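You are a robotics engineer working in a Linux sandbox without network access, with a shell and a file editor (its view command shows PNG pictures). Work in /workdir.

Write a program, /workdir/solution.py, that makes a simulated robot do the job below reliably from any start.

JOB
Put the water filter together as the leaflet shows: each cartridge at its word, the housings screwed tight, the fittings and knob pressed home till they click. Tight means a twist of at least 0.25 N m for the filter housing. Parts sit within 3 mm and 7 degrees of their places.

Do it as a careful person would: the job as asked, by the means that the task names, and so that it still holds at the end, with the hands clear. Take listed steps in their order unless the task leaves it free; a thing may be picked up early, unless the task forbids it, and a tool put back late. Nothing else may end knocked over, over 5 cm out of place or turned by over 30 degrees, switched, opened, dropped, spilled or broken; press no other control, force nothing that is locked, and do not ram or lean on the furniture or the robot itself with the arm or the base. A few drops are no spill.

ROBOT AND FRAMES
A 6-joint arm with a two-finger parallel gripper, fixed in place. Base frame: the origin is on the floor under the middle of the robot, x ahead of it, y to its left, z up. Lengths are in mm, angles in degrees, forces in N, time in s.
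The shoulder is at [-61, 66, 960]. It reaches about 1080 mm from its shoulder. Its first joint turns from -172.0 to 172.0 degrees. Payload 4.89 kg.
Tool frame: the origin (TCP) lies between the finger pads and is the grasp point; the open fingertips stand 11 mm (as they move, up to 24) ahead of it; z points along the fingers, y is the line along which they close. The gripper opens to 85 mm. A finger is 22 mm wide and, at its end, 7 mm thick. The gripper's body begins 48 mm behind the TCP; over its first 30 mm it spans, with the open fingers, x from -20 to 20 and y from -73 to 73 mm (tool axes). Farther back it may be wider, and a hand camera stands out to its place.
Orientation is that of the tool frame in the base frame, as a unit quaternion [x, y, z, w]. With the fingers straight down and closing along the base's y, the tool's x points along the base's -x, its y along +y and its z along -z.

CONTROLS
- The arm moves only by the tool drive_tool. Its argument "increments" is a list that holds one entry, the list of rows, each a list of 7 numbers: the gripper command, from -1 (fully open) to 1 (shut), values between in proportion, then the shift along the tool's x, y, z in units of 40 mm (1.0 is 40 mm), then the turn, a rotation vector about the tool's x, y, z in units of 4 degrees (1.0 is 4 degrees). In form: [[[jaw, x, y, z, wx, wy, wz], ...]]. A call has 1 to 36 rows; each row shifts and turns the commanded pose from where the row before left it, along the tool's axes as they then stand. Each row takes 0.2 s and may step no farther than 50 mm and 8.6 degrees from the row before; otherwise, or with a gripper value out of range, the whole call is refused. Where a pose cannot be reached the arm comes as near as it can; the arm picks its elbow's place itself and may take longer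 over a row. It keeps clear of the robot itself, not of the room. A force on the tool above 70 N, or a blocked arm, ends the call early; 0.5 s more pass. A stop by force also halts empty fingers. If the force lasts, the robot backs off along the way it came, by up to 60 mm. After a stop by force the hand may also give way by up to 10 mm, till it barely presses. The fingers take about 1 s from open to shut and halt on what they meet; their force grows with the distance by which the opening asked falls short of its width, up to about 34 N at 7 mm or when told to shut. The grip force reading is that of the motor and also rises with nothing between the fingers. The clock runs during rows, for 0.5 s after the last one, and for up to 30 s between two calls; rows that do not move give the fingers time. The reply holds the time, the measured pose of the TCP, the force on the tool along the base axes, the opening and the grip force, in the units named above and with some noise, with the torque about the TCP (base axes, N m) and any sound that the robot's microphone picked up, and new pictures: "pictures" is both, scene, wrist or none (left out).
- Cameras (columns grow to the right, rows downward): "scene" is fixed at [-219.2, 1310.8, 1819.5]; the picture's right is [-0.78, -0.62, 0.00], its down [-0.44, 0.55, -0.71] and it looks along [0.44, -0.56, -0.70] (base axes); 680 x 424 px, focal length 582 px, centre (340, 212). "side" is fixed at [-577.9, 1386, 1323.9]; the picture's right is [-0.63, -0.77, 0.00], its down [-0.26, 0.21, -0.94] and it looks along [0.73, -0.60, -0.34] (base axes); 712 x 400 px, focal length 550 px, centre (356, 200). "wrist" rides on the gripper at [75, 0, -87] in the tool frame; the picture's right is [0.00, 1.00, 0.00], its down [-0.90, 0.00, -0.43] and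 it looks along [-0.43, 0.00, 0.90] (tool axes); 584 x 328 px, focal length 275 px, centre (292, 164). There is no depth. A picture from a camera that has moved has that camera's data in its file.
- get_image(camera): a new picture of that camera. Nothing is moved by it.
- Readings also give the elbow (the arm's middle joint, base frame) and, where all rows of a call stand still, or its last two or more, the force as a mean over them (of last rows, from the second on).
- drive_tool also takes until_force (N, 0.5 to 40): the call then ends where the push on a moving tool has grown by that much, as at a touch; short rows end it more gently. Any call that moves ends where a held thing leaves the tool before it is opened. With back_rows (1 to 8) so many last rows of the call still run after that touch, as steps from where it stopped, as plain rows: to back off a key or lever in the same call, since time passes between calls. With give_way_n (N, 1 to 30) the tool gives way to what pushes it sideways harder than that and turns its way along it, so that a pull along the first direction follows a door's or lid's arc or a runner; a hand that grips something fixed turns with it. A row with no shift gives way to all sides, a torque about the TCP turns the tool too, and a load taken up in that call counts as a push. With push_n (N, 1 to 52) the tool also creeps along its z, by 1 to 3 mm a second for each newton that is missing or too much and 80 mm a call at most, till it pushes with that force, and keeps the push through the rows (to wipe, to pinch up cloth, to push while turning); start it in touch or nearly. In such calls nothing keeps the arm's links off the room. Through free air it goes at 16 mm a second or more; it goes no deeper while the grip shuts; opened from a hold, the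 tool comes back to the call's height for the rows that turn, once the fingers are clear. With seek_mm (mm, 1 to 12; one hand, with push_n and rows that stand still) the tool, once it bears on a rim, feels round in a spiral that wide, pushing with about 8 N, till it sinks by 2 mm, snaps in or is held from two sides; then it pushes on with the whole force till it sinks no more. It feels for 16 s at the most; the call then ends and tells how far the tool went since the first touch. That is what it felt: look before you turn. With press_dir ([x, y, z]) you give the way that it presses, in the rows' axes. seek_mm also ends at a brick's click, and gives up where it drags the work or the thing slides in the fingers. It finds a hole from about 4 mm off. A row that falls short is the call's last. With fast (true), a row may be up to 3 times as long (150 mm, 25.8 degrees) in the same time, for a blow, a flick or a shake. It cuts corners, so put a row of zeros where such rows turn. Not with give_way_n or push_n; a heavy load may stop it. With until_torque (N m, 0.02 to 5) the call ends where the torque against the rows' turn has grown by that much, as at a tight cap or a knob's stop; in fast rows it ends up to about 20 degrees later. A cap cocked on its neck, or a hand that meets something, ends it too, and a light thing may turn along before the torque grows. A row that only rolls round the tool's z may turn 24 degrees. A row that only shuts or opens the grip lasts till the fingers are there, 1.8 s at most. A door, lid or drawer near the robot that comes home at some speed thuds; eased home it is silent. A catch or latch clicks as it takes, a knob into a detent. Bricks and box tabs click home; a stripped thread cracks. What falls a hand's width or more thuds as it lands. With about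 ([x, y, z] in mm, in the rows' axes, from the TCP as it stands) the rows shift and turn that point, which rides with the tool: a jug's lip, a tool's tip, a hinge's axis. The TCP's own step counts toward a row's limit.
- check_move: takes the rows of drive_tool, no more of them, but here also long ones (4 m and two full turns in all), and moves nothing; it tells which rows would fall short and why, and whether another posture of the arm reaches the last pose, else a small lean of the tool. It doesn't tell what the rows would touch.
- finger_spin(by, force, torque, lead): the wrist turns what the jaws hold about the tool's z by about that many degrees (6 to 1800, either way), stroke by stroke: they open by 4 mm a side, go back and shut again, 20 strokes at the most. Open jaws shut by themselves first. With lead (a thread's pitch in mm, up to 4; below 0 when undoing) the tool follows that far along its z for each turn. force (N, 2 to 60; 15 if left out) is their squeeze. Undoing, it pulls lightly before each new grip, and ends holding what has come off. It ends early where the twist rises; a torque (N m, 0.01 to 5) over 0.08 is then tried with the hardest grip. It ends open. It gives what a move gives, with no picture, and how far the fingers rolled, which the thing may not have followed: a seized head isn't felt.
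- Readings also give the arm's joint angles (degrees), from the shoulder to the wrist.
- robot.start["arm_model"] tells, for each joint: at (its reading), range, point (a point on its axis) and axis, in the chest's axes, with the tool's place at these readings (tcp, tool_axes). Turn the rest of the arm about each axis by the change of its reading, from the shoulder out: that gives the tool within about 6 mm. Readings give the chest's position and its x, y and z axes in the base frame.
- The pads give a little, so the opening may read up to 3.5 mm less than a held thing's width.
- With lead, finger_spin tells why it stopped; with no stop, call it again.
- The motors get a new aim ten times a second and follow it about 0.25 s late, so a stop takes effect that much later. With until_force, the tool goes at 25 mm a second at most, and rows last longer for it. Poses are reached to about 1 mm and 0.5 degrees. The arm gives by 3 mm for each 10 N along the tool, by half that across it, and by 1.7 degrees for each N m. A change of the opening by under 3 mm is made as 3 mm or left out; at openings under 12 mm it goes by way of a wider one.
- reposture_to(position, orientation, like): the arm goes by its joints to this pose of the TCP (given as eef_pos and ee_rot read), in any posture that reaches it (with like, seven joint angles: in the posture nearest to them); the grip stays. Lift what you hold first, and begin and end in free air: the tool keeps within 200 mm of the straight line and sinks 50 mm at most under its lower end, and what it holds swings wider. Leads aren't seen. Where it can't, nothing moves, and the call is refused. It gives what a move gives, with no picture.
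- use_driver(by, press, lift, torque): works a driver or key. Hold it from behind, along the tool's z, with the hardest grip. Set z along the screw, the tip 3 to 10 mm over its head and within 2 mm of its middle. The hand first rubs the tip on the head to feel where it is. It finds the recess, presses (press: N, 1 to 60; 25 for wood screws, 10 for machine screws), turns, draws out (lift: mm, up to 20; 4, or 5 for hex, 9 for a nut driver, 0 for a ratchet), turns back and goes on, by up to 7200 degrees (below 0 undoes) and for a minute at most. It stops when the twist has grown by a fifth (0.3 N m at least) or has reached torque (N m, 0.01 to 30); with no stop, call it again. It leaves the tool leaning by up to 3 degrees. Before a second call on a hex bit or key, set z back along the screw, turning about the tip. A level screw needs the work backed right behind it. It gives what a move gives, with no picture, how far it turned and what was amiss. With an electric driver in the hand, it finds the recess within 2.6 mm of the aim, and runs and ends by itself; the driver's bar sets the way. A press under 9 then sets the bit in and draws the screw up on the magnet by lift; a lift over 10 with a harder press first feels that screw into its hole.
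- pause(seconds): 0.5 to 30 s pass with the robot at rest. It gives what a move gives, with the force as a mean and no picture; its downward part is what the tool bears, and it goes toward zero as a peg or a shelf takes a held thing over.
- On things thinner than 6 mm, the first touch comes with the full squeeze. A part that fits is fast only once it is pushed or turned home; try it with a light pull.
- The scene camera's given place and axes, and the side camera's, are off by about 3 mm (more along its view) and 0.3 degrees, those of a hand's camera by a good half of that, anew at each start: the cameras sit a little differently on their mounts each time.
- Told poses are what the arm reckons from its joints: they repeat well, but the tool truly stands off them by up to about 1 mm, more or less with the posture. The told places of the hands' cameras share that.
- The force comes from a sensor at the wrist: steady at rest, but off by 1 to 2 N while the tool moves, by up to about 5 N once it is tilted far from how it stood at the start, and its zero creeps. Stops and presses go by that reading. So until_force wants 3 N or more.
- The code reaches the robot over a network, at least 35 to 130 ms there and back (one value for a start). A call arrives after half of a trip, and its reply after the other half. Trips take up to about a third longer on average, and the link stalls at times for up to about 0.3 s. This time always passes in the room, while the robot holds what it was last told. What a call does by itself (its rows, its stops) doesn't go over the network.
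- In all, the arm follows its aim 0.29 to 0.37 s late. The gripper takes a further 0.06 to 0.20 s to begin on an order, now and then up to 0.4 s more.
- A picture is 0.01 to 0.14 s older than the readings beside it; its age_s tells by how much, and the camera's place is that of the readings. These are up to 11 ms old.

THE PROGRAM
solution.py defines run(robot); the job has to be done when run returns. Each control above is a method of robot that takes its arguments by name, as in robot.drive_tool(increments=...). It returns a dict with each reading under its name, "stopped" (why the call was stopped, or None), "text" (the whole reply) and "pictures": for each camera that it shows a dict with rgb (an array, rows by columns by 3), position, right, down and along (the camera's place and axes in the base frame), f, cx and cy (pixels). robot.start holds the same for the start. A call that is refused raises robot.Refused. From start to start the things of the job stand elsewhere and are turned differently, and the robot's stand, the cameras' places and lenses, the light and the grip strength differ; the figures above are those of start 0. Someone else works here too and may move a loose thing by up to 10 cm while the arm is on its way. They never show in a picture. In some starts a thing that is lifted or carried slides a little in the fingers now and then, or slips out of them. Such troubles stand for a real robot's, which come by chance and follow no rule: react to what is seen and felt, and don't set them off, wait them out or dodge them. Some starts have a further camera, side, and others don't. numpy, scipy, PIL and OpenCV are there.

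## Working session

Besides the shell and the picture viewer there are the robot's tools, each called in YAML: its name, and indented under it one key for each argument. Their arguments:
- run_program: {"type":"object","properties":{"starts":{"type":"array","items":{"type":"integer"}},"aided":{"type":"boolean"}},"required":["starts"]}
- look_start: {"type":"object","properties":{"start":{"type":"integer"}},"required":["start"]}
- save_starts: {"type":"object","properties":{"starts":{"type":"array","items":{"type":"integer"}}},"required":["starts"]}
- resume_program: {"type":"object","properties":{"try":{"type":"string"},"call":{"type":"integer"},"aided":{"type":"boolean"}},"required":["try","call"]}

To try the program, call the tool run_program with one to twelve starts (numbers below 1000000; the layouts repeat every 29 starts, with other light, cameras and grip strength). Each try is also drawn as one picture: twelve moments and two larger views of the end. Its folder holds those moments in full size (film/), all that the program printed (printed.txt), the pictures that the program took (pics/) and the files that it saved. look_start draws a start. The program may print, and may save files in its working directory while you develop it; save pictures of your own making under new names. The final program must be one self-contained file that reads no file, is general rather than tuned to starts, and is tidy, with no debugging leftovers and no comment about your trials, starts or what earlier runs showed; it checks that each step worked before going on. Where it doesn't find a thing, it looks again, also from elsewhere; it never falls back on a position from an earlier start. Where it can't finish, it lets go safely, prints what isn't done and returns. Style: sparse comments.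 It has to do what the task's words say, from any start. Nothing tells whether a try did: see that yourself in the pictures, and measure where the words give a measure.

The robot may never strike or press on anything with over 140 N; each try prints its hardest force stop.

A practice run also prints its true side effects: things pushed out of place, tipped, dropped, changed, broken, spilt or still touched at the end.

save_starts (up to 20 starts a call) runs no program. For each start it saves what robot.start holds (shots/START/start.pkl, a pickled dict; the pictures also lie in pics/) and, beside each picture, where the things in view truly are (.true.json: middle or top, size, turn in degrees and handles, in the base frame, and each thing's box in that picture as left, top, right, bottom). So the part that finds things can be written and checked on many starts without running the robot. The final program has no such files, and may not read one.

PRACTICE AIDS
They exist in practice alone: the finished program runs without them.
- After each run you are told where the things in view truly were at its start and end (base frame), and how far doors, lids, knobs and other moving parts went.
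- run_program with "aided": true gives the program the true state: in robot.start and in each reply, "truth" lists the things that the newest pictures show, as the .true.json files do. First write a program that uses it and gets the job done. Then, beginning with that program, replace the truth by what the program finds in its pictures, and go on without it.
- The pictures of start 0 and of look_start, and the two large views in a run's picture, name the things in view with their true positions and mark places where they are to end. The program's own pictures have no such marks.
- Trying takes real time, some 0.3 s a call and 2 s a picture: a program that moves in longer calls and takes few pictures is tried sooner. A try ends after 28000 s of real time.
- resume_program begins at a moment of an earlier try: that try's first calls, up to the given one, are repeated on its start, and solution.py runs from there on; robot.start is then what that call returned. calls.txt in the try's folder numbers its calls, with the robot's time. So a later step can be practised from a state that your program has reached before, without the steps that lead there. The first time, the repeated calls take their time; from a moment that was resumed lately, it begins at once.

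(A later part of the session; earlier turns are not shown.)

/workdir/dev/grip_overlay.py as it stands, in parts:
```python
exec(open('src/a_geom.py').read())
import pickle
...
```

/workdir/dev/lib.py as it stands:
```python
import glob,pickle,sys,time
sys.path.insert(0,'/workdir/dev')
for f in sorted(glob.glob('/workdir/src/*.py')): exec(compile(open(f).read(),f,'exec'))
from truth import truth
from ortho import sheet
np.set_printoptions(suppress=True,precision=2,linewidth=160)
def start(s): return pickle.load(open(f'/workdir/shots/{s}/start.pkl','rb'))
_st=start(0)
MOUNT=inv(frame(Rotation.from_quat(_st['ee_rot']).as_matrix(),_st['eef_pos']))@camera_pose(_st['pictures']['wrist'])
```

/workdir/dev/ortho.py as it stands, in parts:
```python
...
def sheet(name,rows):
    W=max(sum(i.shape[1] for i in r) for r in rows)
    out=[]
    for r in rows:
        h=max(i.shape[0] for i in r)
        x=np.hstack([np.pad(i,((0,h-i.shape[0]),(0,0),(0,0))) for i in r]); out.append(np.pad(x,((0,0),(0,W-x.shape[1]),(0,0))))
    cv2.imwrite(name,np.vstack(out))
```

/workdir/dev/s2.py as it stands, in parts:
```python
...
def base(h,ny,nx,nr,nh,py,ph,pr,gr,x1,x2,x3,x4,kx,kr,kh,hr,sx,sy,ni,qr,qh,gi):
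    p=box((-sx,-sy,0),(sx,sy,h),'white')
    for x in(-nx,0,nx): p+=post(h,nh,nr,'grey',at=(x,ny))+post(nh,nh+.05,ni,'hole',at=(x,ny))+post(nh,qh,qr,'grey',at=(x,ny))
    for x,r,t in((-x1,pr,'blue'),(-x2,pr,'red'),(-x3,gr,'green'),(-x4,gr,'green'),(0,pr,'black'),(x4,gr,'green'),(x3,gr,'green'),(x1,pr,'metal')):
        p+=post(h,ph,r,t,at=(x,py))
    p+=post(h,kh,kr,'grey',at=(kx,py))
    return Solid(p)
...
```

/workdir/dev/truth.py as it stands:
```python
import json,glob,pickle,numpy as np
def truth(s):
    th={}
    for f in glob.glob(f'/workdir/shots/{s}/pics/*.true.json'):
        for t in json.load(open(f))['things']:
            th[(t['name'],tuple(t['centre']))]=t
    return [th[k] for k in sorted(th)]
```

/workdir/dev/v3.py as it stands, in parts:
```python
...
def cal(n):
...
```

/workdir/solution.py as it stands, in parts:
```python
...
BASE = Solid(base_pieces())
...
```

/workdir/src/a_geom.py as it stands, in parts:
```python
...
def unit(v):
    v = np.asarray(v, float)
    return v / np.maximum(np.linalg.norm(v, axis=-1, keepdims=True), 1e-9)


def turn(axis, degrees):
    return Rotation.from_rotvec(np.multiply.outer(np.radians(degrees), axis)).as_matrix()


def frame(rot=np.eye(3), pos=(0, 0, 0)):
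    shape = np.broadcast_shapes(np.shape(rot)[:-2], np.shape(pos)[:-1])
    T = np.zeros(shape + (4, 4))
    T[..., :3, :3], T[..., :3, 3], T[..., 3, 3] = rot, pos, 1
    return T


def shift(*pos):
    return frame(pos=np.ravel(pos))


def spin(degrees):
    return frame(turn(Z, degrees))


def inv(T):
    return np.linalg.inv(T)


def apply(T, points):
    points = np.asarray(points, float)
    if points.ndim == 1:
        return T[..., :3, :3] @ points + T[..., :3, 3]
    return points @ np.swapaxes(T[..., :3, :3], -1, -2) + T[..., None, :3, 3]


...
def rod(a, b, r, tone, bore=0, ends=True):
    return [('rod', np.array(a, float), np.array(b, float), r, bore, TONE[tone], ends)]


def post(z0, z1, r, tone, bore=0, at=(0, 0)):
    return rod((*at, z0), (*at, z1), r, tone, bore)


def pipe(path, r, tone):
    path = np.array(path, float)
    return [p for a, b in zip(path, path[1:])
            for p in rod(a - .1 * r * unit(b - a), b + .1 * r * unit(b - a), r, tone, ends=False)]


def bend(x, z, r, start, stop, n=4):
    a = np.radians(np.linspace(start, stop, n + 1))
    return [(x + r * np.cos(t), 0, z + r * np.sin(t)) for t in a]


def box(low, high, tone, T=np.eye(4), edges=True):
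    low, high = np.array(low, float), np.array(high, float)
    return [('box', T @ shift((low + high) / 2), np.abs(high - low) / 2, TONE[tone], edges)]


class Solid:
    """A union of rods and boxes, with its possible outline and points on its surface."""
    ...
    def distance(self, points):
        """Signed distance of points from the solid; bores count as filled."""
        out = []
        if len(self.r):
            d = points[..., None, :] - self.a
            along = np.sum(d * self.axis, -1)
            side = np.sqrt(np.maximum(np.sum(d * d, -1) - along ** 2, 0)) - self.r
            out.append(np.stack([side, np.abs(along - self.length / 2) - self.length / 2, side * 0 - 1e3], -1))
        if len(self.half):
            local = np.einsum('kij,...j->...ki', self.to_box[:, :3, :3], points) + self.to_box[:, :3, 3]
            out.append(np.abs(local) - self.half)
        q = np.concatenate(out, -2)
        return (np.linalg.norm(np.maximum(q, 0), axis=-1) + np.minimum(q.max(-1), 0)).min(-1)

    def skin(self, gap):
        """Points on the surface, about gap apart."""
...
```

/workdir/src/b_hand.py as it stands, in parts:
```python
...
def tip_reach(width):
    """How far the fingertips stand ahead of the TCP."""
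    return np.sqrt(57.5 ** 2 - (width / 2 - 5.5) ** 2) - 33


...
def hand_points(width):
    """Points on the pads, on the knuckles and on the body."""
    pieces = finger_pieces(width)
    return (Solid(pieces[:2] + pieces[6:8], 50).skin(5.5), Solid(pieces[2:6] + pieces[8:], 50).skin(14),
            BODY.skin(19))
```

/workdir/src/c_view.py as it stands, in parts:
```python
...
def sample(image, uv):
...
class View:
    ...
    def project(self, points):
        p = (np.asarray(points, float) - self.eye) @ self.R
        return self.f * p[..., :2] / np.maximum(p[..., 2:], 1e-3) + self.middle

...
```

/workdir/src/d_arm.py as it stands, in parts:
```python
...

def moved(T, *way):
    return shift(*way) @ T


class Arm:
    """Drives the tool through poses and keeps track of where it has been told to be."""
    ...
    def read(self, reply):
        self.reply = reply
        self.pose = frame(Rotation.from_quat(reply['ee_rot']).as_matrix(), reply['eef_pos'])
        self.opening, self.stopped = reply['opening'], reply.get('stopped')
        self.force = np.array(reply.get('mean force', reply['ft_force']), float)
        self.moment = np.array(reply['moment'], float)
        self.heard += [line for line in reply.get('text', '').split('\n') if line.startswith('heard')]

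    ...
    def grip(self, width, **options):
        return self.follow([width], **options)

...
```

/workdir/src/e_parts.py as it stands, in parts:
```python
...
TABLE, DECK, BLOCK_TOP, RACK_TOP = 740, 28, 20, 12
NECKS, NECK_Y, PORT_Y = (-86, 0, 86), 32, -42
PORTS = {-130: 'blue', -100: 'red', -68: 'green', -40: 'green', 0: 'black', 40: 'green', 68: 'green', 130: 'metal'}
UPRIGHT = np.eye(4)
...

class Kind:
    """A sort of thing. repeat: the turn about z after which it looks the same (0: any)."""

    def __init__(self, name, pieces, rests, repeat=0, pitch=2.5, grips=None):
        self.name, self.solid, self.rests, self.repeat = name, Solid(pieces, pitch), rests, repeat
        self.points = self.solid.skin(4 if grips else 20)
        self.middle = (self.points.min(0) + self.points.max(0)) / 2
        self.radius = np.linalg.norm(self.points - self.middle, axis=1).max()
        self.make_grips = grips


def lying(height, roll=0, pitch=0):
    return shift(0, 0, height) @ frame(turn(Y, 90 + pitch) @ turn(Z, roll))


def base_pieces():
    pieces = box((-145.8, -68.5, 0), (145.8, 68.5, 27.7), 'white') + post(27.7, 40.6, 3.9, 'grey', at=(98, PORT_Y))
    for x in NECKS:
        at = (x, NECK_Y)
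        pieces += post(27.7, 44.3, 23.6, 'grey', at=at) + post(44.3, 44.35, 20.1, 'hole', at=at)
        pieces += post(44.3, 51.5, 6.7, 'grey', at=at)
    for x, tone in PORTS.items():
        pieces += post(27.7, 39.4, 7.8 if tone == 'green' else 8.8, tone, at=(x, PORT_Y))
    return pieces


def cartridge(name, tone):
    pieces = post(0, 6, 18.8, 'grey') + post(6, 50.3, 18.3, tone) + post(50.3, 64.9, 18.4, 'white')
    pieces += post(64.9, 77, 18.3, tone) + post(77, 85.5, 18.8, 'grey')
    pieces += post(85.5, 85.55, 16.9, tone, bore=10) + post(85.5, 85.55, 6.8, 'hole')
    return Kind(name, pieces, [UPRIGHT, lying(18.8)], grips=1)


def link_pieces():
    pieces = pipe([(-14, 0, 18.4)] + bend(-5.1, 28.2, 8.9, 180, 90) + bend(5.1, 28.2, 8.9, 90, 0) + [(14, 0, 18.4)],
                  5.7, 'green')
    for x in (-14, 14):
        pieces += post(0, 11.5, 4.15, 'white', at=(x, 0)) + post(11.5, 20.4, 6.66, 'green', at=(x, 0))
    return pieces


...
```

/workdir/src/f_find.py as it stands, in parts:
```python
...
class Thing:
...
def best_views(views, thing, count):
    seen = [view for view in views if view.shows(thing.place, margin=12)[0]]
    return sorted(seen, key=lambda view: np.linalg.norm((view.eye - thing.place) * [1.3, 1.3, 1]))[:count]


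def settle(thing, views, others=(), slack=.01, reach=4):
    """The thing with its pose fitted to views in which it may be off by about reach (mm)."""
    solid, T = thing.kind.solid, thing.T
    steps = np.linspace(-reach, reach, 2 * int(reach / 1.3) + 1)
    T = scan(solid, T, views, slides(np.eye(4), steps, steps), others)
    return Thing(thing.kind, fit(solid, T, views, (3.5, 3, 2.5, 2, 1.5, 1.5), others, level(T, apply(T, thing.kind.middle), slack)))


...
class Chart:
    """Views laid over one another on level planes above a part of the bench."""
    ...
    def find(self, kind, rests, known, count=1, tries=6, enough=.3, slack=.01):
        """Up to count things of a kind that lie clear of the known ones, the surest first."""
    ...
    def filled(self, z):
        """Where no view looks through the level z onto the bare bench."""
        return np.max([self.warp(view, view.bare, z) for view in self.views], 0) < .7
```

View /workdir/dev/m1.png

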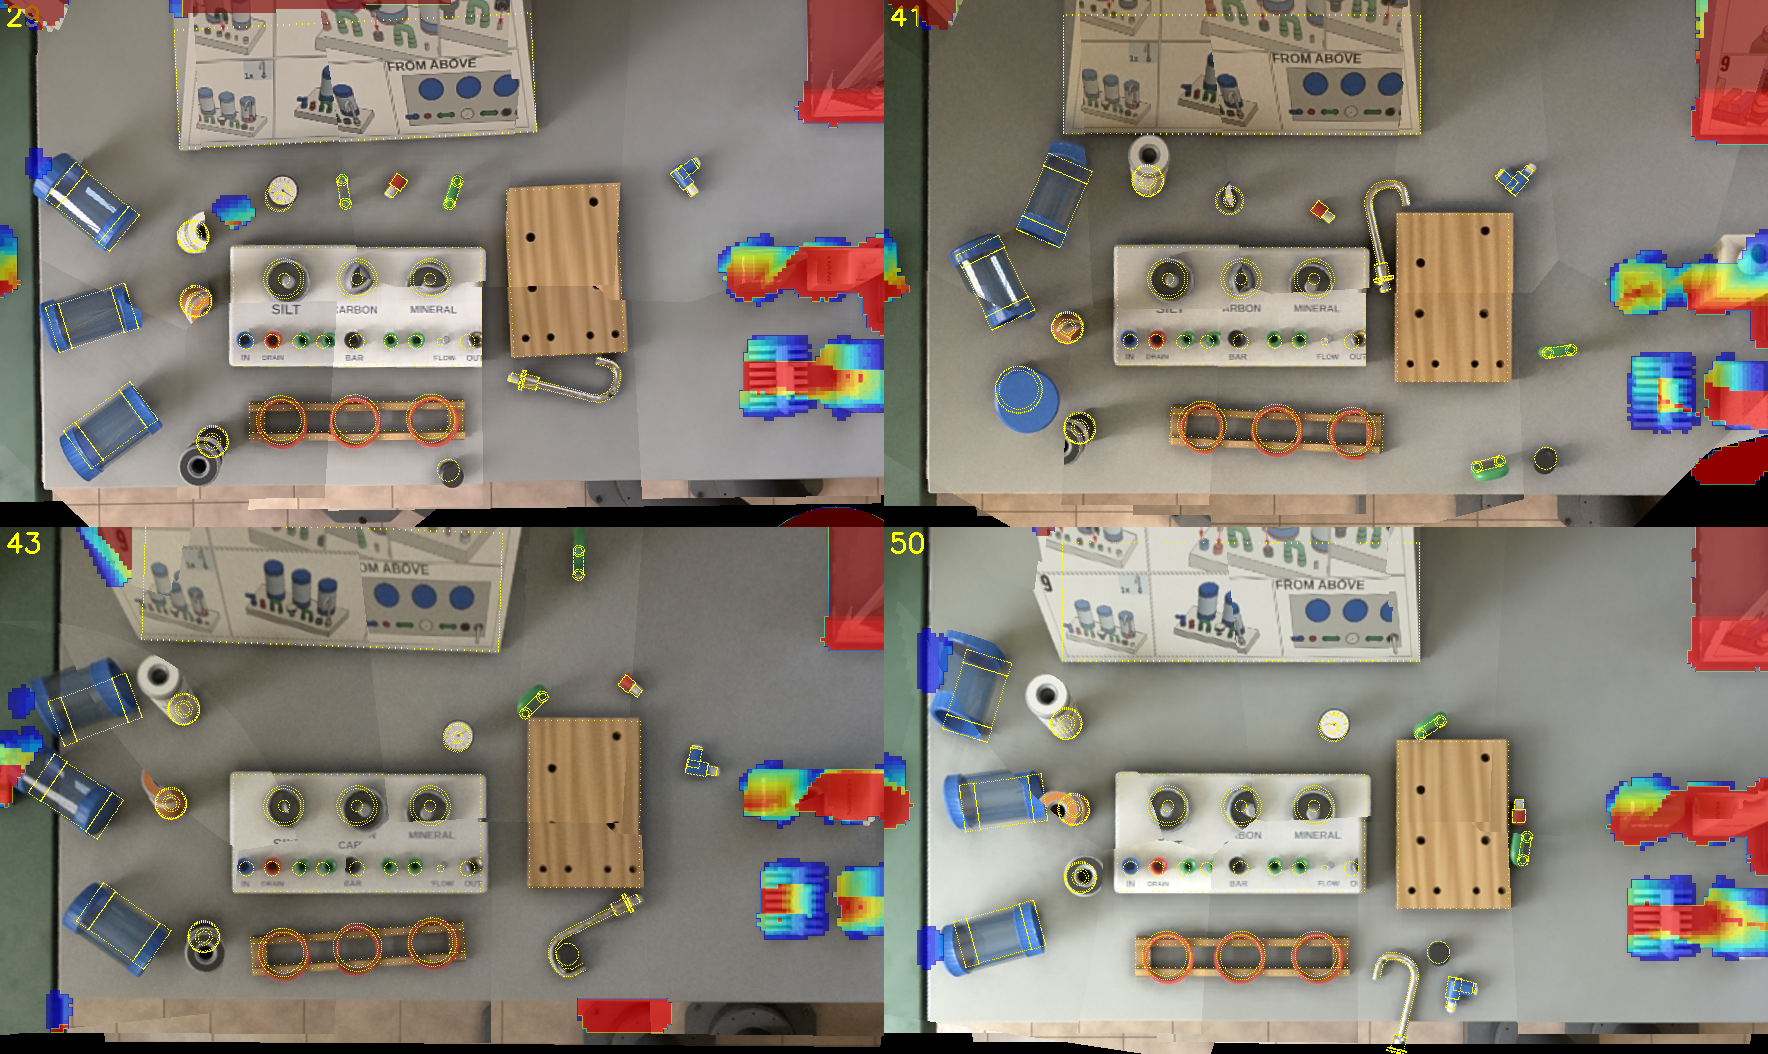

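```bash
cd /workdir && cat dev/core0.py dev/e8h.py dev/e9.py dev/e5.py dev/e6.py; ls runs; cat runs/014*/printed.txt | head -60
```

```text
import numpy as np, pickle, os, sys
from scipy.spatial.transform import Rotation as Rot
def Rz(a): return Rot.from_euler('z',a,degrees=True).as_matrix()
def Ry(a): return Rot.from_euler('y',a,degrees=True).as_matrix()
def Rx(a): return Rot.from_euler('x',a,degrees=True).as_matrix()
R0=np.diag([-1.,1,-1])
def ik(p,R):
    W=p-242*R[:,2]-[60,0,960]
    rho=np.hypot(W[0],W[1]); q1=np.degrees(np.arctan2(W[1],W[0])-np.arcsin(134/rho))
    phi,b,c=Rot.from_matrix(Rz(-q1)@R@R0).as_euler('YXZ',degrees=True)
    r=np.sqrt(rho**2-134**2)-100*np.cos(np.radians(phi)); z=W[2]+100*np.sin(np.radians(phi))
    return np.array([q1,phi,b,c]),np.hypot(r,z)
def wr(w): return Rz(w[0])@Ry(w[1])@Rx(w[2])@Rz(w[3])@R0
class Arm:
    def __init__(s, robot):
        s.r=robot; s.jaw=-1; s.take(robot.start); s.log=[]
        if 'grasp_force' in robot.start and robot.start['opening']<80: s.jaw=1
    def take(s,d):
        s.d=d; s.p=np.array(d['eef_pos'],float); s.R=Rot.from_quat(d['ee_rot']).as_matrix(); return d
    def rows(s,p,R,step=45,ang=8):
        w0,_=ik(s.p,s.R);w1,_=ik(p,R)
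        n=max(1,int(np.ceil(np.linalg.norm(p-s.p)/step)))
        while True:
            out=[];Rc=s.R
            for i in range(1,n+1):
                Rn=wr(w0+(w1-w0)*i/n)
                out.append([s.jaw,*(Rc.T@(p-s.p)/n/40),*(Rot.from_matrix(Rc.T@Rn).as_rotvec(degrees=True)/4)])
                Rc=Rn
            if max(np.linalg.norm(r[4:]) for r in out)*4<=ang: return out
            n+=1
    def drive(s,rows,**k):
        while len(rows)>36:
            s.take(s.r.drive_tool(increments=[[list(map(float,r)) for r in rows[:36]]])); rows=rows[36:]
        d=s.take(s.r.drive_tool(increments=[[list(map(float,r)) for r in rows]],**k))
        if d.get('pictures'): s.log.append(d)
        return d
    def still(s,n=1,**k): return s.drive([[s.jaw,0,0,0,0,0,0]]*n,**k)
    def go(s,p,R=None,step=45,ang=8,hold=0,**k):
        R=s.R if R is None else R
        p=np.array(p,float)
        d=s.drive(s.rows(p,R,step,ang)+[[s.jaw,0,0,0,0,0,0]]*hold,**k)
        print('go',p.round(1),'err',(s.p-p).round(1),np.degrees(Rot.from_matrix(s.R.T@R).magnitude()).round(2),'F',d['ft_force'],'M',d['moment'],'w',d['opening'],d['grasp_force'],s.extra())
        return d
    def extra(s):
        known=('t:','eef_pos','ee_rot','ft_force','moment','opening','grasp_force','joint','elbow','chest','pictures','truth','mean')
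        return [l[:90] for l in s.d['text'].split('\n') if not l.startswith(known)] or ''
    def grip(s,w,n=2,**k):
        s.jaw=float(np.clip(1-2*w/85,-1,1)); d=s.still(n,**k); print('grip',w,d['opening'],d['grasp_force'],'F',d['ft_force'],s.extra()); return d
    def save(s,name='log.pkl'): pickle.dump([dict(d) for d in s.log],open(name,'wb'))
def tool(az,pitch=0):
    return Rz(az)@Ry(-pitch)@R0
def cam_at(R,target,dist):
    al=R@np.array([-.43,0,.903]); return np.array(target)-al*dist-R@np.array([75,0,-87])
def F4(R=np.eye(3),p=(0,0,0)):
    T=np.eye(4);T[:3,:3]=R;T[:3,3]=p;return T
def eul(p,*e): return F4(Rot.from_euler('ZYX',e,degrees=True).as_matrix(),p)
BT=F4(BR,BP)
def goT(a,T,up=0,**k): return a.go(T[:3,3]+[0,0,up],T[:3,:3],**k)
def hopT(a,T,z=930,up=0,**k): return hop(a,T[:3,3]+[0,0,up],T[:3,:3],z=z,**k)
def wz(a,z,**k):
    a.drive([[a.jaw,*(a.R.T@[0,0,z]/40),0,0,0]],**k); print('wz',z,a.p,a.d['ft_force'],a.d['moment'],a.d['opening'],a.extra());return 'snap' in a.d['text']
def press(a,n,step=2.5):
    for i in range(n):
        if wz(a,-step): break
    wz(a,step*(i+1));return 'snap' in a.d['text']
def pull(a):
    wz(a,2);wz(a,2);wz(a,-4)
def tiltgrasp(T,al,zc,w,r,off=0,flip=1):
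    zp=T[:3,2];d=np.array([0,0,-1.]);c,s=np.cos(np.radians(al)),np.sin(np.radians(al))
    z=-zp*c+d*s;x=-zp*s-d*c;y=np.cross(z,x)
    c1=T[:3,3]+zp*zc+T[:3,0]*off;c1[2]=741.5
    return F4(np.column_stack([x*flip,y*flip,z]),c1+11*x-tip(w)*z)
def topgrasp(T,p,closing,w,tipz):
    y=T[:3,:3]@closing;y[2]=0;y/=np.linalg.norm(y);z=np.array([0,0,-1.])
    if np.cross(y,z)@[1,1,0]>0: y=-y
    q=T[:3,3]+T[:3,:3]@p;q[2]=tipz+tip(w)
    return F4(np.column_stack([np.cross(y,z),y,z]),q)
Arm.extra=lambda s:[l[:70] for l in s.d['text'].split('\n') if not l.startswith(('t:','eef_pos','ee_rot','ft_force','moment','opening','grasp_force','joint','elbow','chest','pictures','truth','mean','stops so'))] or ''
def tap(a,x,y,z,n,R):
    a.go(a.p+[0,0,50]);a.grip(0,1);a.go(L(x,y,z+8+24.3),R);a.go(L(x,y,z-6+24.3),R,step=2,until_force=4)
    press(a,n);a.go(a.p+[0,0,20],pictures='wrist')
def linkin(a,x,R):
    hop(a,L(x,-42,48+14+tip(41)),R,z=950)
    a.go(L(x,-42,31+14+tip(41)),R,step=2);a.go(L(x,-42,20+14+tip(41)),R,step=2,until_force=5);tr(a,'link')
    press(a,4);pull(a)
def run(robot):
    a=Arm(robot);R=tool(-.9);a.jaw=-1
    a.grip(56,1);hop(a,[549.9,570.2,740+14+tip(41)],tool(7-90),z=950);a.grip(0,1)
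    linkin(a,-54,R);linkin(a,54,R);a.grip(56,1)
    hop(a,[545.6,442.3,740+14+tip(41)],tool(-20-90),z=950);a.grip(0,1)
    linkin(a,-54,R);a.grip(56,1)
    print('KNOB')
    hop(a,[220.6,452,740+8+tip(26)],R,z=900);a.grip(0,1)
    hop(a,L(98,-42,44+8+tip(26)),R,z=900,pictures='wrist')
    a.go(L(98,-42,20+8+tip(26)),R,step=2,until_force=5);a.grip(34,1);tap(a,98,-42,46,7,R)
    a.grip(34,1);a.go(L(98,-42,28+8+tip(26)),R);a.grip(0,1);pull(a);a.grip(34,1)
    print('ELBOW')
    T=eul((539.99,158.52,747.9),125.66,0,90);G=topgrasp(T,[-8.5,0,28],[0,0,1],16,742)
    G=topgrasp(T,[-8.5,0,26],[1,0,0],33,742)
    a.grip(50,1);hopT(a,G,950);a.grip(0,1)
    T2=eul((320,740,748.2),-90,0,90);hopT(a,T2@np.linalg.inv(T)@G,950);a.grip(50,1);a.go(a.p+[0,0,80],pictures='wrist')
    G=tiltgrasp(T2,45,32,33,8,off=-8.5);goT(a,G,60);goT(a,G,pictures='wrist');a.grip(0,1,pictures='wrist');g=np.linalg.inv(T2)@G
    c=[BT@F4(Rz(y),(-130,-42,28))@g for y in range(0,360,90)];P=max(c,key=lambda P:P[:3,2]@BR[:,1])
    hopT(a,P,880,up=20,pictures='wrist');tr(a,'elbow');goT(a,P,4,step=2);goT(a,P,-6,step=2,until_force=4,pictures='wrist');tr(a,'elbow')
    press(a,6);pull(a);a.grip(45,1);a.go(a.p+[0,0,60],pictures='wrist');tr(a,'elbow')
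    print('SPOUT')
    T=eul((329.45,377.19,752),-15.83,-6.45,93.14);G=topgrasp(T,[0,0,50],[1,0,0],9,742)
    a.grip(30,1);hopT(a,G,950,pictures='wrist');a.grip(0,1,pictures='wrist')
    T2=eul((350,760,752.5),-90,-6.45,93.14);hopT(a,T2@np.linalg.inv(T)@G,950);a.grip(30,1);a.go(a.p+[0,0,80],pictures='wrist')
    G=tiltgrasp(T2,45,45,16,8);goT(a,G,60);goT(a,G,pictures='wrist');a.grip(0,1,pictures='wrist');g=np.linalg.inv(T2)@G
    c=[BT@F4(Rz(y),(130,-42,28))@g for y in range(0,360,90)];P=max(c,key=lambda P:P[:3,2]@BR[:,1])
    hopT(a,P,940,up=20,pictures='wrist');tr(a,'spout');goT(a,P,4,step=2,until_force=8);goT(a,P,-6,step=2,until_force=4,pictures='wrist');tr(a,'spout')
    a.grip(30,1);a.go(a.p-70*a.R[:,2],pictures='both');tr(a,'spout');print('T',a.d['t'])
    a.save()
import time
def run(robot):
    a=Arm(robot);R=tool(-.9);t0=time.time();a.jaw=1-2*a.d['opening']/85
    for p,x,nm in (((258.6,728.7),0,'carbon'),((425,746),86,'mineral'),((501,748),-86,'silt')):
        a.grip(60,1)
        hop(a,[*p,826+tip(38)-25],R,z=940);a.grip(0,1)
        hop(a,L(x,32,60+86+tip(38)-25),R,z=960)
        a.go(L(x,32,20+86+tip(38)-25),R,step=5,until_force=8);tr(a,nm)
        a.grip(60,1); a.go(a.p+[0,0,60],pictures='wrist');tr(a,nm)
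    print('T',a.d['t'])
    m=np.array([251.4,887.4,768.5]);u=np.array([.588,-.809,0])
    z=(-u-np.array([0,0,1.]))/2**.5; x=(-u+np.array([0,0,1.]))/2**.5
    Rp=np.column_stack([x,np.cross(z,x),z]);print(ik(m+70*u,Rp))
    a.grip(85,1)
    a.go([a.p[0],a.p[1],960]);a.go(m+70*u-80*z+[0,0,60],Rp);a.go(m+70*u-80*z);a.go(m+70*u,pictures='both');a.grip(0,1)
    a.go(a.p+[0,0,200],pictures='both')
    f=BR@[0,1,0]
    z=(f-np.array([0,0,1.]))/2**.5; x=(-f-np.array([0,0,1.]))/2**.5
    Rq=np.column_stack([x,np.cross(z,x),z]);print(ik(L(0,32,200),Rq))
    a.go(L(0,32,260),Rq);a.go(L(0,32,200),Rq,pictures='both');tr(a,'housing')
    a.go(L(0,32,150),Rq,step=5,until_force=5,pictures='wrist');tr(a,'housing')
    a.go(L(0,32,90),Rq,step=3,until_force=5,pictures='both');tr(a,'housing')
    a.grip(85,1,pictures='wrist');tr(a,'housing');a.go(a.p-70*z,pictures='wrist');tr(a,'housing')
    a.go(L(0,32,230),R,pictures='both');tr(a,'housing')
    print('T',a.d['t'])
    a.save()
import time
def sp(a,**k):
    t=a.d['t'];t0=time.time();a.take(a.r.finger_spin(**k));print('spin',k,round(a.d['t']-t,1),round(time.time()-t0),a.p,a.d['ee_rot'],a.d['joint angles'],a.d['opening']);print('\n'.join(l for l in a.d['text'].split('\n')[7:] if not l.startswith(('truth','chest','elbow'))));print(list(a.d));tr(a,'filter housing')
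def run(robot):
    a=Arm(robot);R=tool(-.9);t0=time.time();a.jaw=-1
    a.grip(75,1)
    a.go(L(0,32,118+tip(57)),R,pictures='wrist')
    sp(a,by=360,force=15,torque=.35,lead=3)
    a.jaw=1-2*a.d['opening']/85;a.still(pictures='both');tr(a,'filter housing')
    sp(a,by=900,force=15,torque=.35,lead=3)
    a.jaw=1-2*a.d['opening']/85;a.still(pictures='both');tr(a,'filter housing')
    a.save()
002_start1
004_start0
005_start0
006_start0
007_start0
008_start0
009_start0
010_start0
011_start0
012_start0
012_start1
012_start2
012_start3
012_start4
012_start5
012_start6
012_start7
013_start0
014_start0
015_start29
015_start30
015_start33
015_start35
015_start36
015_start41
015_start50
015_start56
016_start30
016_start33
016_start35
016_start36
017_start38
017_start41
017_start43
017_start45
017_start49
017_start50
017_start54
017_start56
grip 56 56.3 0.0 F [-0.4, -0.1, 0.3] 
go [448.2 557.6 950. ] err [-0.7 -0.5  0.1] 0.0 F [0.4, -0.3, 0.2] M [0.04, 0.05, 0.02] w 56.3 0.0 
go [549.9 570.2 950. ] err [ 0.9  0.2 -0.3] 0.41 F [0.3, -0.5, -0.5] M [0.07, 0.04, 0.02] w 56.3 0.1 
go [549.9 570.2 776.5] err [-0.4  0.9 -0.1] 0.17 F [0.0, -0.5, 0.5] M [0.08, 0.0, 0.01] w 56.3 0.1 
grip 0 41.9 32.8 F [-0.3, -0.3, 0.2] 
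go [549.4 571.  950. ] err [-0.5 -0.3 -0.3] 0.0 F [0.7, -0.2, -0.2] M [0.04, 0.1, -0.01] w 41.9 32.9 
go [374.4 611.2 950. ] err [ 0.6  0.2 -0.7] 0.24 F [0.6, -0.4, 0.0] M [0.07, 0.09, 0.02] w 41.9 33.3 
go [374.4 611.2 824.5] err [-0.2 -0.6 -0.3] 0.15 F [0.2, -0.6, 0.0] M [0.11, 0.03, 0.04] w 41.9 32.1 
go [374.4 611.2 807.5] err [-0.6 -0.1  0.4] 0.15 F [-0.6, -0.6, 0.0] M [0.13, -0.02, 0.0] w 41.9 32.7 
go [374.4 611.2 796.5] err [-0.6  0.3  8.3] 0.16 F [-0.3, -0.2, 0.4] M [0.04, 0.0, 0.01] w 41.9 32.8 ['stopped in row 4: the force on the tool changed by as much as was aske']
   truth link tube [-54.8 -41.4  51. ] 90.0 0 [768.0, 814.0]
wz -2.5 [373.8 611.4 804.8] [-1.1, -1.3, 4.5] [0.03, -0.01, 0.0] 41.9 
wz -2.5 [373.8 611.5 804.8] [-2.5, -2.6, 11.1] [-0.02, -0.02, -0.03] 41.9 
wz -2.5 [373.8 611.5 804.7] [-3.1, -3.8, 15.2] [-0.04, 0.02, -0.04] 41.9 
wz -2.5 [373.9 611.6 804.3] [-3.4, -4.3, 20.8] [-0.18, 0.06, -0.05] 41.9 
wz 10.0 [373.9 611.5 804.4] [-0.4, -0.4, 1.3] [0.04, 0.0, 0.0] 41.9 
wz 2 [373.9 611.3 806.3] [-0.3, 0.0, 0.2] [0.01, -0.02, 0.02] 41.9 
wz 2 [373.8 611.3 808.1] [-0.1, -0.3, -0.2] [0.07, 0.0, -0.01] 41.9 
wz -4 [374.  611.5 804.7] [-0.6, -0.5, -0.1] [0.07, -0.06, 0.03] 41.9 
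go [374.  611.5 950. ] err [ 0.2 -1.2  0.4] 0.36 F [0.1, -0.2, -0.4] M [0.03, 0.03, -0.01] w 41.9 33.3 
go [372.7 503.2 950. ] err [-0.2  0.4 -1.1] 0.19 F [0.7, 0.1, -0.7] M [0.0, 0.11, 0.01] w 41.9 33.3 
go [372.7 503.2 824.5] err [ 0.1  0.9 -0. ] 0.15 F [-0.4, 0.1, -0.5] M [-0.01, -0.05, 0.03] w 41.9 33.3 
go [372.7 503.2 807.5] err [-0.4 -0.4 -0.1] 0.19 F [-1.7, 1.5, 0.3] M [0.14, 0.08, -0.01] w 41.9 33.0 
go [372.7 503.2 796.5] err [-0.3 -0.3  7.7] 0.15 F [-0.7, 0.8, 0.2] M [-0.03, 0.0, 0.01] w 41.9 33.4 ['stopped in row 4: the force on the tool changed by as much as was aske']
   truth link tube [ 54.2 -41.7  51. ] 90.0 1 [768.0, 814.0]
wz -2.5 [372.6 503.2 804.2] [-3.0, -1.6, 5.3] [-0.07, 0.06, -0.03] 41.9 
wz -2.5 [372.6 503.2 804.1] [-3.8, 0.8, 12.0] [-0.14, 0.12, -0.03] 41.9 
wz -2.5 [372.6 503.2 804.1] [-4.8, -0.2, 16.8] [-0.12, 0.11, -0.03] 41.9 
wz -2.5 [372.6 503.2 802.6] [-4.5, -1.5, 20.2] [-0.02, 0.1, -0.02] 41.9 
wz 10.0 [372.8 503.1 803.4] [-0.2, -0.1, 0.5] [0.04, -0.01, 0.02] 41.9 
wz 2 [372.6 503.  806.1] [-0.3, -0.1, 0.2] [0.02, -0.02, 0.0] 41.9 
wz 2 [372.7 503.2 807.8] [0.3, 0.0, 0.0] [0.02, 0.05, -0.01] 41.9 
wz -4 [372.5 503.2 804.4] [-0.2, 0.1, -0.3] [0.02, -0.02, 0.01] 41.9 
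grip 56 56.3 0.0 F [-0.4, -0.7, -0.4] 
go [372.5 503.2 950. ] err [ 1.1 -0.6  0.3] 0.11 F [0.0, -0.2, -0.1] M [0.03, 0.0, 0.01] w 56.3 0.0 
go [545.6 442.3 950. ] err [-0.8 -0.7 -0.3] 0.26 F [-0.1, -0.3, 0.1] M [0.02, 0.0, 0.01] w 56.3 0.0 
go [545.6 442.3 776.5] err [ 0.6  0.2 -0.7] 0.17 F [0.3, -0.2, 0.0] M [0.03, 0.05, 0.02] w 56.3 0.1 
grip 0 41.9 33.4 F [0.2, -0.2, 0.5] 
go [546.1 442.4 950. ] err [-0.7 -0.4  0.2] 0.0 F [0.3, -0.3, 0.1] M [0.06, 0.04, 0.0] w 41.9 33.5 
go [374.4 611.2 950. ] err [0.4 0.6 0. ] 0.27 F [0.0, -0.7, -0.5] M [0.11, -0.01, 0.01] w 41.9 33.4 
go [374.4 611.2 824.5] err [-0.2  0.2 -0.3] 0.19 F [0.1, -0.1, -0.2] M [0.01, 0.02, 0.02] w 41.9 33.3 
go [374.4 611.2 807.5] err [ 0.2 -0.2 -0.5] 0.55 F [0.8, 0.1, 0.5] M [0.0, 0.0, 0.02] w 41.9 32.7 
go [374.4 611.2 796.5] err [-0.1 -0.2  7.7] 0.27 F [0.1, -0.1, 1.2] M [0.04, 0.03, 0.01] w 41.9 33.6 ['stopped in row 5: the force on the tool changed by as much as was aske']
   truth link tube [ 53.2 -41.7  51. ] 89.0 0 [768.0, 814.0]
   truth link tube [-54.8 -41.4  51. ] 89.0 0 [768.0, 814.0]
wz -2.5 [374.3 611.  804.2] [-0.5, -0.9, 5.0] [0.04, 0.05, 0.01] 41.9 
wz -2.5 [374.4 611.1 804.1] [-1.8, -2.4, 11.4] [-0.01, 0.04, 0.02] 41.9 
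wz -2.5 [374.5 611.2 804.1] [-2.0, -3.4, 15.8] [-0.02, 0.12, 0.01] 41.9 
wz -2.5 [374.9 611.3 803.7] [-2.5, -4.6, 22.1] [-0.09, 0.07, 0.02] 41.9 
wz 10.0 [374.4 610.9 803.8] [1.4, 0.1, 1.1] [0.12, 0.0, 0.01] 41.9 
wz 2 [374.6 610.9 805.8] [0.7, -0.3, -0.3] [0.13, 0.0, 0.03] 41.9 
wz 2 [374.5 610.8 808. ] [0.1, -0.1, 0.0] [0.07, -0.01, -0.01] 41.9 
wz -4 [374.6 610.9 803.9] [-0.4, -0.2, 0.2] [0.06, -0.07, 0.0] 41.9 
grip 56 56.3 0.1 F [-0.4, -0.6, 0.4] 
KNOB
go [374.6 610.9 900. ] err [ 0.2 -0.1  0.3] 0.0 F [-0.1, -0.6, 0.0] M [0.1, 0.0, -0.01] w 56.3 0.1 
go [220.6 452.  900. ] err [-0.6 -0.1 -0.6] 0.1 F [0.1, -0.3, 0.1] M [0.06, 0.03, 0.0] w 56.3 0.0 
go [220.6 452.  772. ] err [-0.2  0.4 -0. ] 0.27 F [-0.1, 0.3, 0.2] M [-0.03, -0.03, 0.02] w 56.3 0.0 
grip 0 25.9 33.9 F [0.1, -0.2, 0.2] 
go [220.2 452.2 900. ] err [-0.2  0.1  0.5] 0.0 F [-0.1, -0.5, -0.8] M [0.08, 0.0, -0.01] w 25.9 33.6 
```

```bash
cd /workdir && cat > dev/s7.py <<'E'
from v3 import *
rows=[[],[]]
for n in (29,30,33,35,36,38,41,43):
    d,V,B,E=cal(n);g=[t for t in d['start']['truth'] if 'gauge' in t['name']][0]
    c=np.array(g['centre']);th=Thing(GAUGE,shift(c-GAUGE.middle)@spin(g['yaw']))
    vs=best_views(V,th,3);th=settle(th,vs);v=vs[0]
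    x,y=np.meshgrid(np.arange(-22,22,.2),np.arange(22,-22,-.2))
    rows[0].append(sample(v.rgb,v.project(apply(th.T,np.stack([x,y,0*x+34.6],-1).reshape(-1,3))).reshape(x.shape+(2,)))[...,::-1].copy())
    k=Chart(V[:10],B,(-100,-270),(480,360)).find(KNOB,[UPRIGHT],[Thing(BASE,B)])[0];v=best_views(V,k,1)[0]
    rows[1].append(np.clip(2.*sample(v.rgb,v.project(apply(k.T,np.stack([x,y,0*x+17],-1).reshape(-1,3))).reshape(x.shape+(2,)))[...,::-1],0,255).astype(np.uint8))
sheet('dev/m1.png',rows)
E
rm -f dev/m1.png; python dev/s7.py
```

```text
(no output)
```

View /workdir/dev/m1.png

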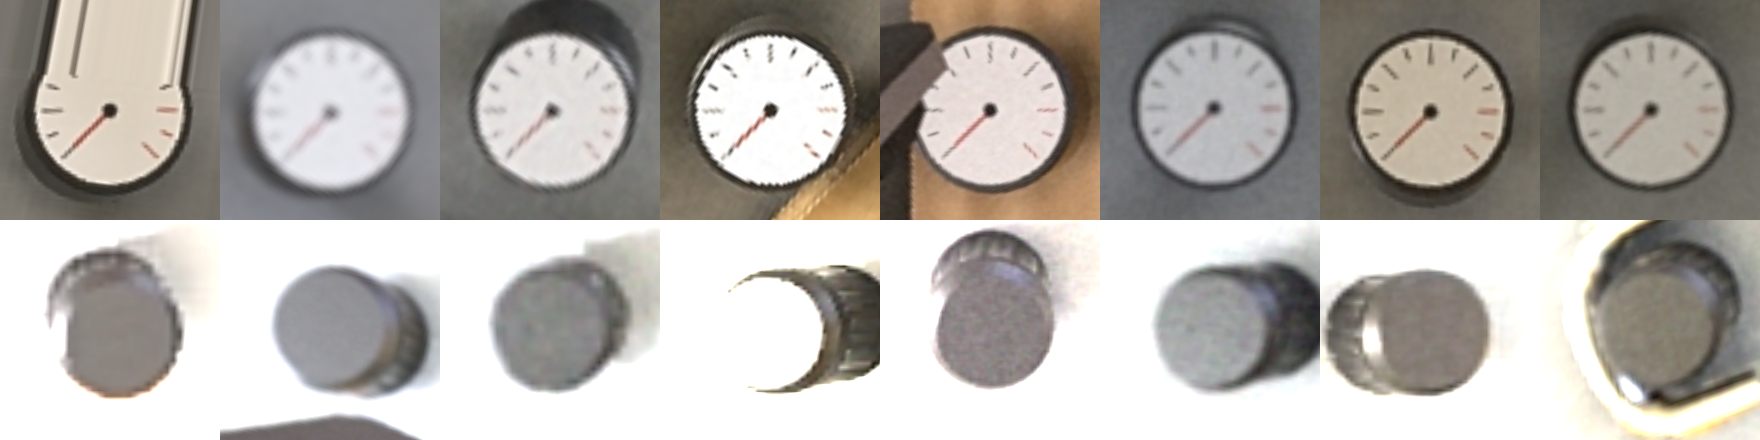

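```bash
cd /workdir && python - <<'E'
s=open('src/a_geom.py').read()
s=s.replace('''        """Signed distance of points from the solid; bores count as filled."""''','''        """Signed distance of points from the solid."""''')
s=s.replace('''            side = np.sqrt(np.maximum(np.sum(d * d, -1) - along ** 2, 0)) - self.r
''','''            radius = np.sqrt(np.maximum(np.sum(d * d, -1) - along ** 2, 0))
            side = np.maximum(radius - self.r, np.where(self.bore > 0, self.bore - radius, -1e3))
''')
s=s.replace('''def inv(T):''','''def moved(T, way):
    return frame(T[..., :3, :3], T[..., :3, 3] + way)


def inv(T):''')
open('src/a_geom.py','w').write(s)

s=open('src/d_arm.py').read()
s=s.replace('''def moved(T, *way):
    return shift(*way) @ T


''','''def backed(T, distance):
    return T @ shift(0, 0, -distance)


''')
open('src/d_arm.py','w').write(s)

s=open('src/b_hand.py').read()
s+='''

SPARES = (6, 12, 18)
TILTS = (0, 15, 30, 38, 45, 52, 60, 70, 80, 90, 105, 120, 135, 150)
BOTH_WAYS = TILTS + tuple(-tilt for tilt in TILTS[1:])
STEEP = (0, 15, -15, 30, -30, 45, -45)


def fan(centre, close, along, width, depths=(), dips=(), tilts=TILTS, cost=0):
    """Grips on a line of contact that runs along a direction, tilted from it about the closing axis.

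    The pads take the centre of that line at one of depths behind their ends, or reach over it
    with a corner by one of dips.
    """
    grips = []
    for tilt, side in itertools.product(tilts, (1, -1)):
        y, z = side * close, turn(close, tilt) @ along
        R = np.column_stack([np.cross(y, z), y, z])
        u, _, w = along @ R
        spots = [(0, depth, depth) for depth in depths]
        for dip in dips if abs(u) > .4 else ():
            x = max(0, 11 - dip / (2 * abs(w) + 1e-9))
            spots.append((-np.sign(u * w) * x, (dip - abs(w) * (11 - x)) / abs(u), dip))
        grips += [(frame(R, centre - R @ (x, 0, tip_reach(width) - depth)), width, cost + 14 / bite)
                  for x, depth, bite in spots]
    return grips


def spare_room(solid, G, width):
    """How much wider than a thing the jaws may be as they come to grip G on it (0: they can't)."""
    def clear(opening, backs, margin):
        pads, knuckles, body = hand_points(round(opening))
        poses = G @ frame(pos=-np.outer(backs, Z))
        for points, least in ((pads, margin), (knuckles, 2), (body, 4)):
            points = apply(poses, points).reshape(-1, 3)
            points = points[np.all((points > solid.spots.min(0) - 35) & (points < solid.spots.max(0) + 35), 1)]
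            if len(points) and solid.distance(points).min() < least:
                return False
        return True
    if not clear(width + 4, [0], 0):
        return 0
    return max([0, *itertools.takewhile(lambda spare: clear(width + spare, [0, 10, 22, 36, 55], .8), SPARES)])


class Grips:
    """Tool poses in a thing's frame, the widths they close to, their costs and their spare room."""

    def __init__(self, grips):
        self.poses, self.widths, self.costs, self.spares = (np.array(column) for column in zip(*grips))
'''
open('src/b_hand.py','w').write(s)

s=open('src/e_parts.py').read()
s=s[:s.index('class Kind')]+'''class Kind:
    """A sort of thing. repeat: the turn about z after which it looks the same (0: any)."""

    def __init__(self, name, pieces, rests, repeat=0, pitch=2.5, fans=()):
        self.name, self.solid, self.rests, self.repeat, self.fans = name, Solid(pieces, pitch), rests, repeat, fans
        self.points = self.solid.skin(4 if fans else 20)
        self.middle = (self.points.min(0) + self.points.max(0)) / 2
        self.radius = np.linalg.norm(self.points - self.middle, axis=1).max()
        self.turns = spin(np.arange(0, 360, repeat or 15))

    @functools.cached_property
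    def grips(self):
        grips = [(G, width, cost, spare_room(self.solid, G, width)) for fan in self.fans for G, width, cost in fan]
        return Grips([grip for grip in grips if grip[3]])


class Dial(Kind):
    """A round thing whose face tells how it is turned."""

    @functools.cached_property
    def grips(self):
        grips, turns, self.turns = super().grips, self.turns, self.turns[:1]
        return Grips([(S @ G, *rest) for S in turns
                      for G, *rest in zip(grips.poses, grips.widths, grips.costs, grips.spares)])


def lying(height, roll=0, pitch=0):
    return shift(0, 0, height) @ frame(turn(Y, 90 + pitch) @ turn(Z, roll))


def upturned(height):
    return frame(turn(Y, 180), (0, 0, height))


def end_fans(length, depth, ways):
    """Grips from end to end on a thing that lies on its side."""
    return [fan((offset * np.cross(way, Z) + length / 2 * Z), Z, way, length, (depth,), tilts=(0, 20, -20),
                cost=4 + abs(offset) / 2) for way in ways for offset in (-6, 0, 6)]


def base_pieces():
    pieces = box((-145.8, -68.5, 0), (145.8, 68.5, 27.7), 'white') + post(27.7, 40.6, 3.9, 'grey', at=(98, PORT_Y))
    for x in NECKS:
        at = (x, NECK_Y)
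        pieces += post(27.7, 44.3, 23.6, 'grey', at=at) + post(44.3, 44.35, 20.1, 'hole', at=at)
        pieces += post(44.3, 51.5, 6.7, 'grey', at=at)
    for x, tone in PORTS.items():
        pieces += post(27.7, 39.4, 7.8 if tone == 'green' else 8.8, tone, at=(x, PORT_Y))
    return pieces


def cartridge(name, tone):
    pieces = post(0, 6, 18.8, 'grey') + post(6, 50.3, 18.3, tone) + post(50.3, 64.9, 18.4, 'white')
    pieces += post(64.9, 77, 18.3, tone) + post(77, 85.5, 18.8, 'grey')
    pieces += post(85.5, 85.55, 16.9, tone, bore=10) + post(85.5, 85.55, 6.8, 'hole')
    return Kind(name, pieces, [UPRIGHT, lying(18.8)],
                fans=[fan(z * Z, Y, -Z, 37, (12,), cost=(70 - z) / 14) for z in (70, 56, 42)])


def link_pieces():
    pieces = pipe([(-14, 0, 18.4)] + bend(-5.1, 28.2, 8.9, 180, 90) + bend(5.1, 28.2, 8.9, 90, 0) + [(14, 0, 18.4)],
                  5.7, 'green')
    for x in (-14, 14):
        pieces += post(0, 11.5, 4.15, 'white', at=(x, 0)) + post(11.5, 20.4, 6.66, 'green', at=(x, 0))
    return pieces


def spout():
    path = np.array([(0, -y, z) for y, z in ((0, 32), (0, 100), (1.8, 109), (7.3, 116.7), (15, 121.1), (26, 122.2),
                                             (38.9, 119), (44.4, 108), (44.1, 93))])
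    pieces = post(0, 12, 5, 'white') + post(12, 15.5, 11.7, 'metal') + post(15.5, 32.1, 7.7, 'metal')
    fans = [fan(25 * Z, Y, -Z, 15.6, dips=(5, 7), tilts=BOTH_WAYS),
            fan(path[4:6].mean(0), X, -Z, 8.8, (9,), tilts=STEEP, cost=1)]
    fans += [fan(z * Z, Y, -Z, 8.8, dips=(3.3, 5.5), tilts=BOTH_WAYS, cost=z / 60) for z in (44, 60, 76, 90)]
    for a, b in (path[4:6], path[7:9]):
        fans.append(fan((a + b) / 2, np.cross(X, unit(b - a)), unit(b - a), 8.8, dips=(2.6,), tilts=BOTH_WAYS, cost=2))
    return Kind('spout', pieces + pipe(path, 4.2, 'metal'), [lying(12.3, -1.2, 4.1), lying(12.3, 181.2, 4.1)], 360,
                fans=fans)


BASE = Kind('base', base_pieces(), [UPRIGHT], 360)
BLOCK = Kind('block', box((-65, -98, 0), (65, 98, BLOCK_TOP), 'wood'), [UPRIGHT], 180)
RACK = Kind('rack', box((-125, -20.5, 0), (125, -13.5, 11.8), 'wood') + box((-125, 13.5, 0), (125, 20.5, 11.8), 'wood')
            + box((-125, -13.5, 0), (-108, 13.5, 4), 'wood') + box((108, -13.5, 0), (125, 13.5, 4), 'wood'),
            [UPRIGHT], 180)
LEAFLET = Kind('leaflet', box((-210, 0, -1), (210, 297, 0), 'paper', shift(0, 0, 1) @ frame(turn(X, 62)))
               + box((-190, 18, 0), (190, 140, 30), 'paper', edges=False), [UPRIGHT], 360)
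SEAL = Kind('seal', post(0, 5, 28.46, 'red', bore=24.2), [UPRIGHT, shift(0, 0, RACK_TOP)],
            fans=[fan((26.3, 0, 4.3), X, -Z, 6.5, (2.5,), tilts=(0,))])
CARTRIDGES = [cartridge('silt cartridge', 'white'), cartridge('carbon cartridge', 'black'),
              cartridge('mineral cartridge', 'orange')]
HOUSING = Kind('housing', post(0, 17.4, 27.8, 'blue', bore=23) + post(17.4, 81.6, 27, 'glass')
               + post(81.6, 97.5, 27.8, 'blue'), [UPRIGHT, lying(27.8)],
               fans=[fan(z * Z, Y, -Z, 56.3, (13,), cost=abs(78 - z) / 14) for z in (84, 72, 58)])
LINK = Kind('link', link_pieces(), [UPRIGHT, lying(6.9, 90, 1.5)], 180, 1.8,
            [fan(20 * Z, X, -Z, 41.9, (6,), (5,), BOTH_WAYS), fan(37 * Z, Y, -Z, 11.4, (8,), tilts=STEEP, cost=1),
             *end_fans(43, 4.8, (Y, -Y))])
ELBOW = Kind('elbow', post(0, 11.5, 5.1, 'white') + post(11.5, 36.2, 8, 'blue')
             + rod((0, 0, 28.2), (-22.2, 0, 28.2), 6.7, 'blue') + rod((-22.2, 0, 28.2), (-25, 0, 28.2), 5.5, 'white'),
             [lying(8, 90), lying(8, -90)], 360, 1.8,
             [fan((-8.5, 0, 28.2), X, -Z, 33, (6,), (6,), BOTH_WAYS), fan(28 * Z, Y, -Z, 16, (8,), tilts=STEEP),
              *end_fans(36.2, 5.8, (Y, -Y))])
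STOPPER = Kind('stopper', post(0, 11.5, 5, 'white') + post(11.5, 26.5, 7.6, 'red'), [lying(7.8), upturned(26.5)], 0, 1.5,
               [fan(21 * Z, Y, -Z, 15.8, (6,), (5.8,)), *end_fans(27.5, 5.6, (X,))])
GAUGE = Dial('gauge', post(0, 12, 5, 'white') + post(12, 21.2, 7, 'metal') + post(21.2, 34.55, 16.74, 'black')
             + post(34.55, 34.65, 14.9, 'white'), [UPRIGHT, shift(0, 0, 8), lying(16.7), upturned(34.65)],
             fans=[fan(28 * Z, Y, -Z, 33.3, (7, 4), (6,), (0, 15, 30, 45, 60, 90, 135))])
KNOB = Kind('knob', post(0, 17, 12.95, 'black'), [UPRIGHT, lying(13)], pitch=2,
            fans=[fan(10 * Z, Y, -Z, 25.9, (6.5, 3.5), (6,), (0, 15, 30, 45, 60, 90, 135))])
SPOUT = spout()


class Site:
    """A part's place on the base.

    mouth: how far over its home the part first meets the base. drop: from how high it may be let go.
    """

    def __init__(self, kind, x, y, z=DECK, mouth=12, drop=3):
        self.kind, self.home, self.mouth, self.drop = kind, shift(x, y, z), mouth, drop
        self.done = False


def leaflet_steps():
    return [[Site(SEAL, x, NECK_Y, mouth=17, drop=15) for x in NECKS],
            [Site(kind, x, NECK_Y, mouth=26, drop=1) for kind, x in zip(CARTRIDGES, NECKS)],
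            [Site(HOUSING, x, NECK_Y, 40, mouth=74, drop=0) for x in NECKS],
            [Site(LINK, x, PORT_Y) for x in (-54, 54)],
            [Site(STOPPER, -100, PORT_Y), Site(ELBOW, -130, PORT_Y)],
            [Site(GAUGE, 0, PORT_Y)], [Site(KNOB, 98, PORT_Y, 30, mouth=11)], [Site(SPOUT, 130, PORT_Y)]]
'''
open('src/e_parts.py','w').write(s)
E
cat > dev/t5.py <<'E'
from lib import *
for k in [SEAL,CARTRIDGES[0],HOUSING,LINK,ELBOW,STOPPER,GAUGE,KNOB,SPOUT]:
    t=time.time();g=k.grips;print(k.name,sum(map(len,k.fans)),len(g.poses),np.unique(g.spares,return_counts=True),len(k.turns),round(time.time()-t,2))
E
python dev/t5.py
```

```text
seal 2 2 (array([18]), array([2])) 24 0.03
silt cartridge 84 66 (array([18]), array([66])) 24 0.93
housing 84 68 (array([18]), array([68])) 24 0.48
link 152 152 (array([18]), array([152])) 2 2.77
elbow 152 152 (array([18]), array([152])) 1 0.85
stopper 70 70 (array([18]), array([70])) 24 0.25
gauge 38 912 (array([18]), array([912])) 1 0.22
knob 38 38 (array([18]), array([38])) 24 0.11
spout 590 482 (array([18]), array([482])) 1 8.17
```

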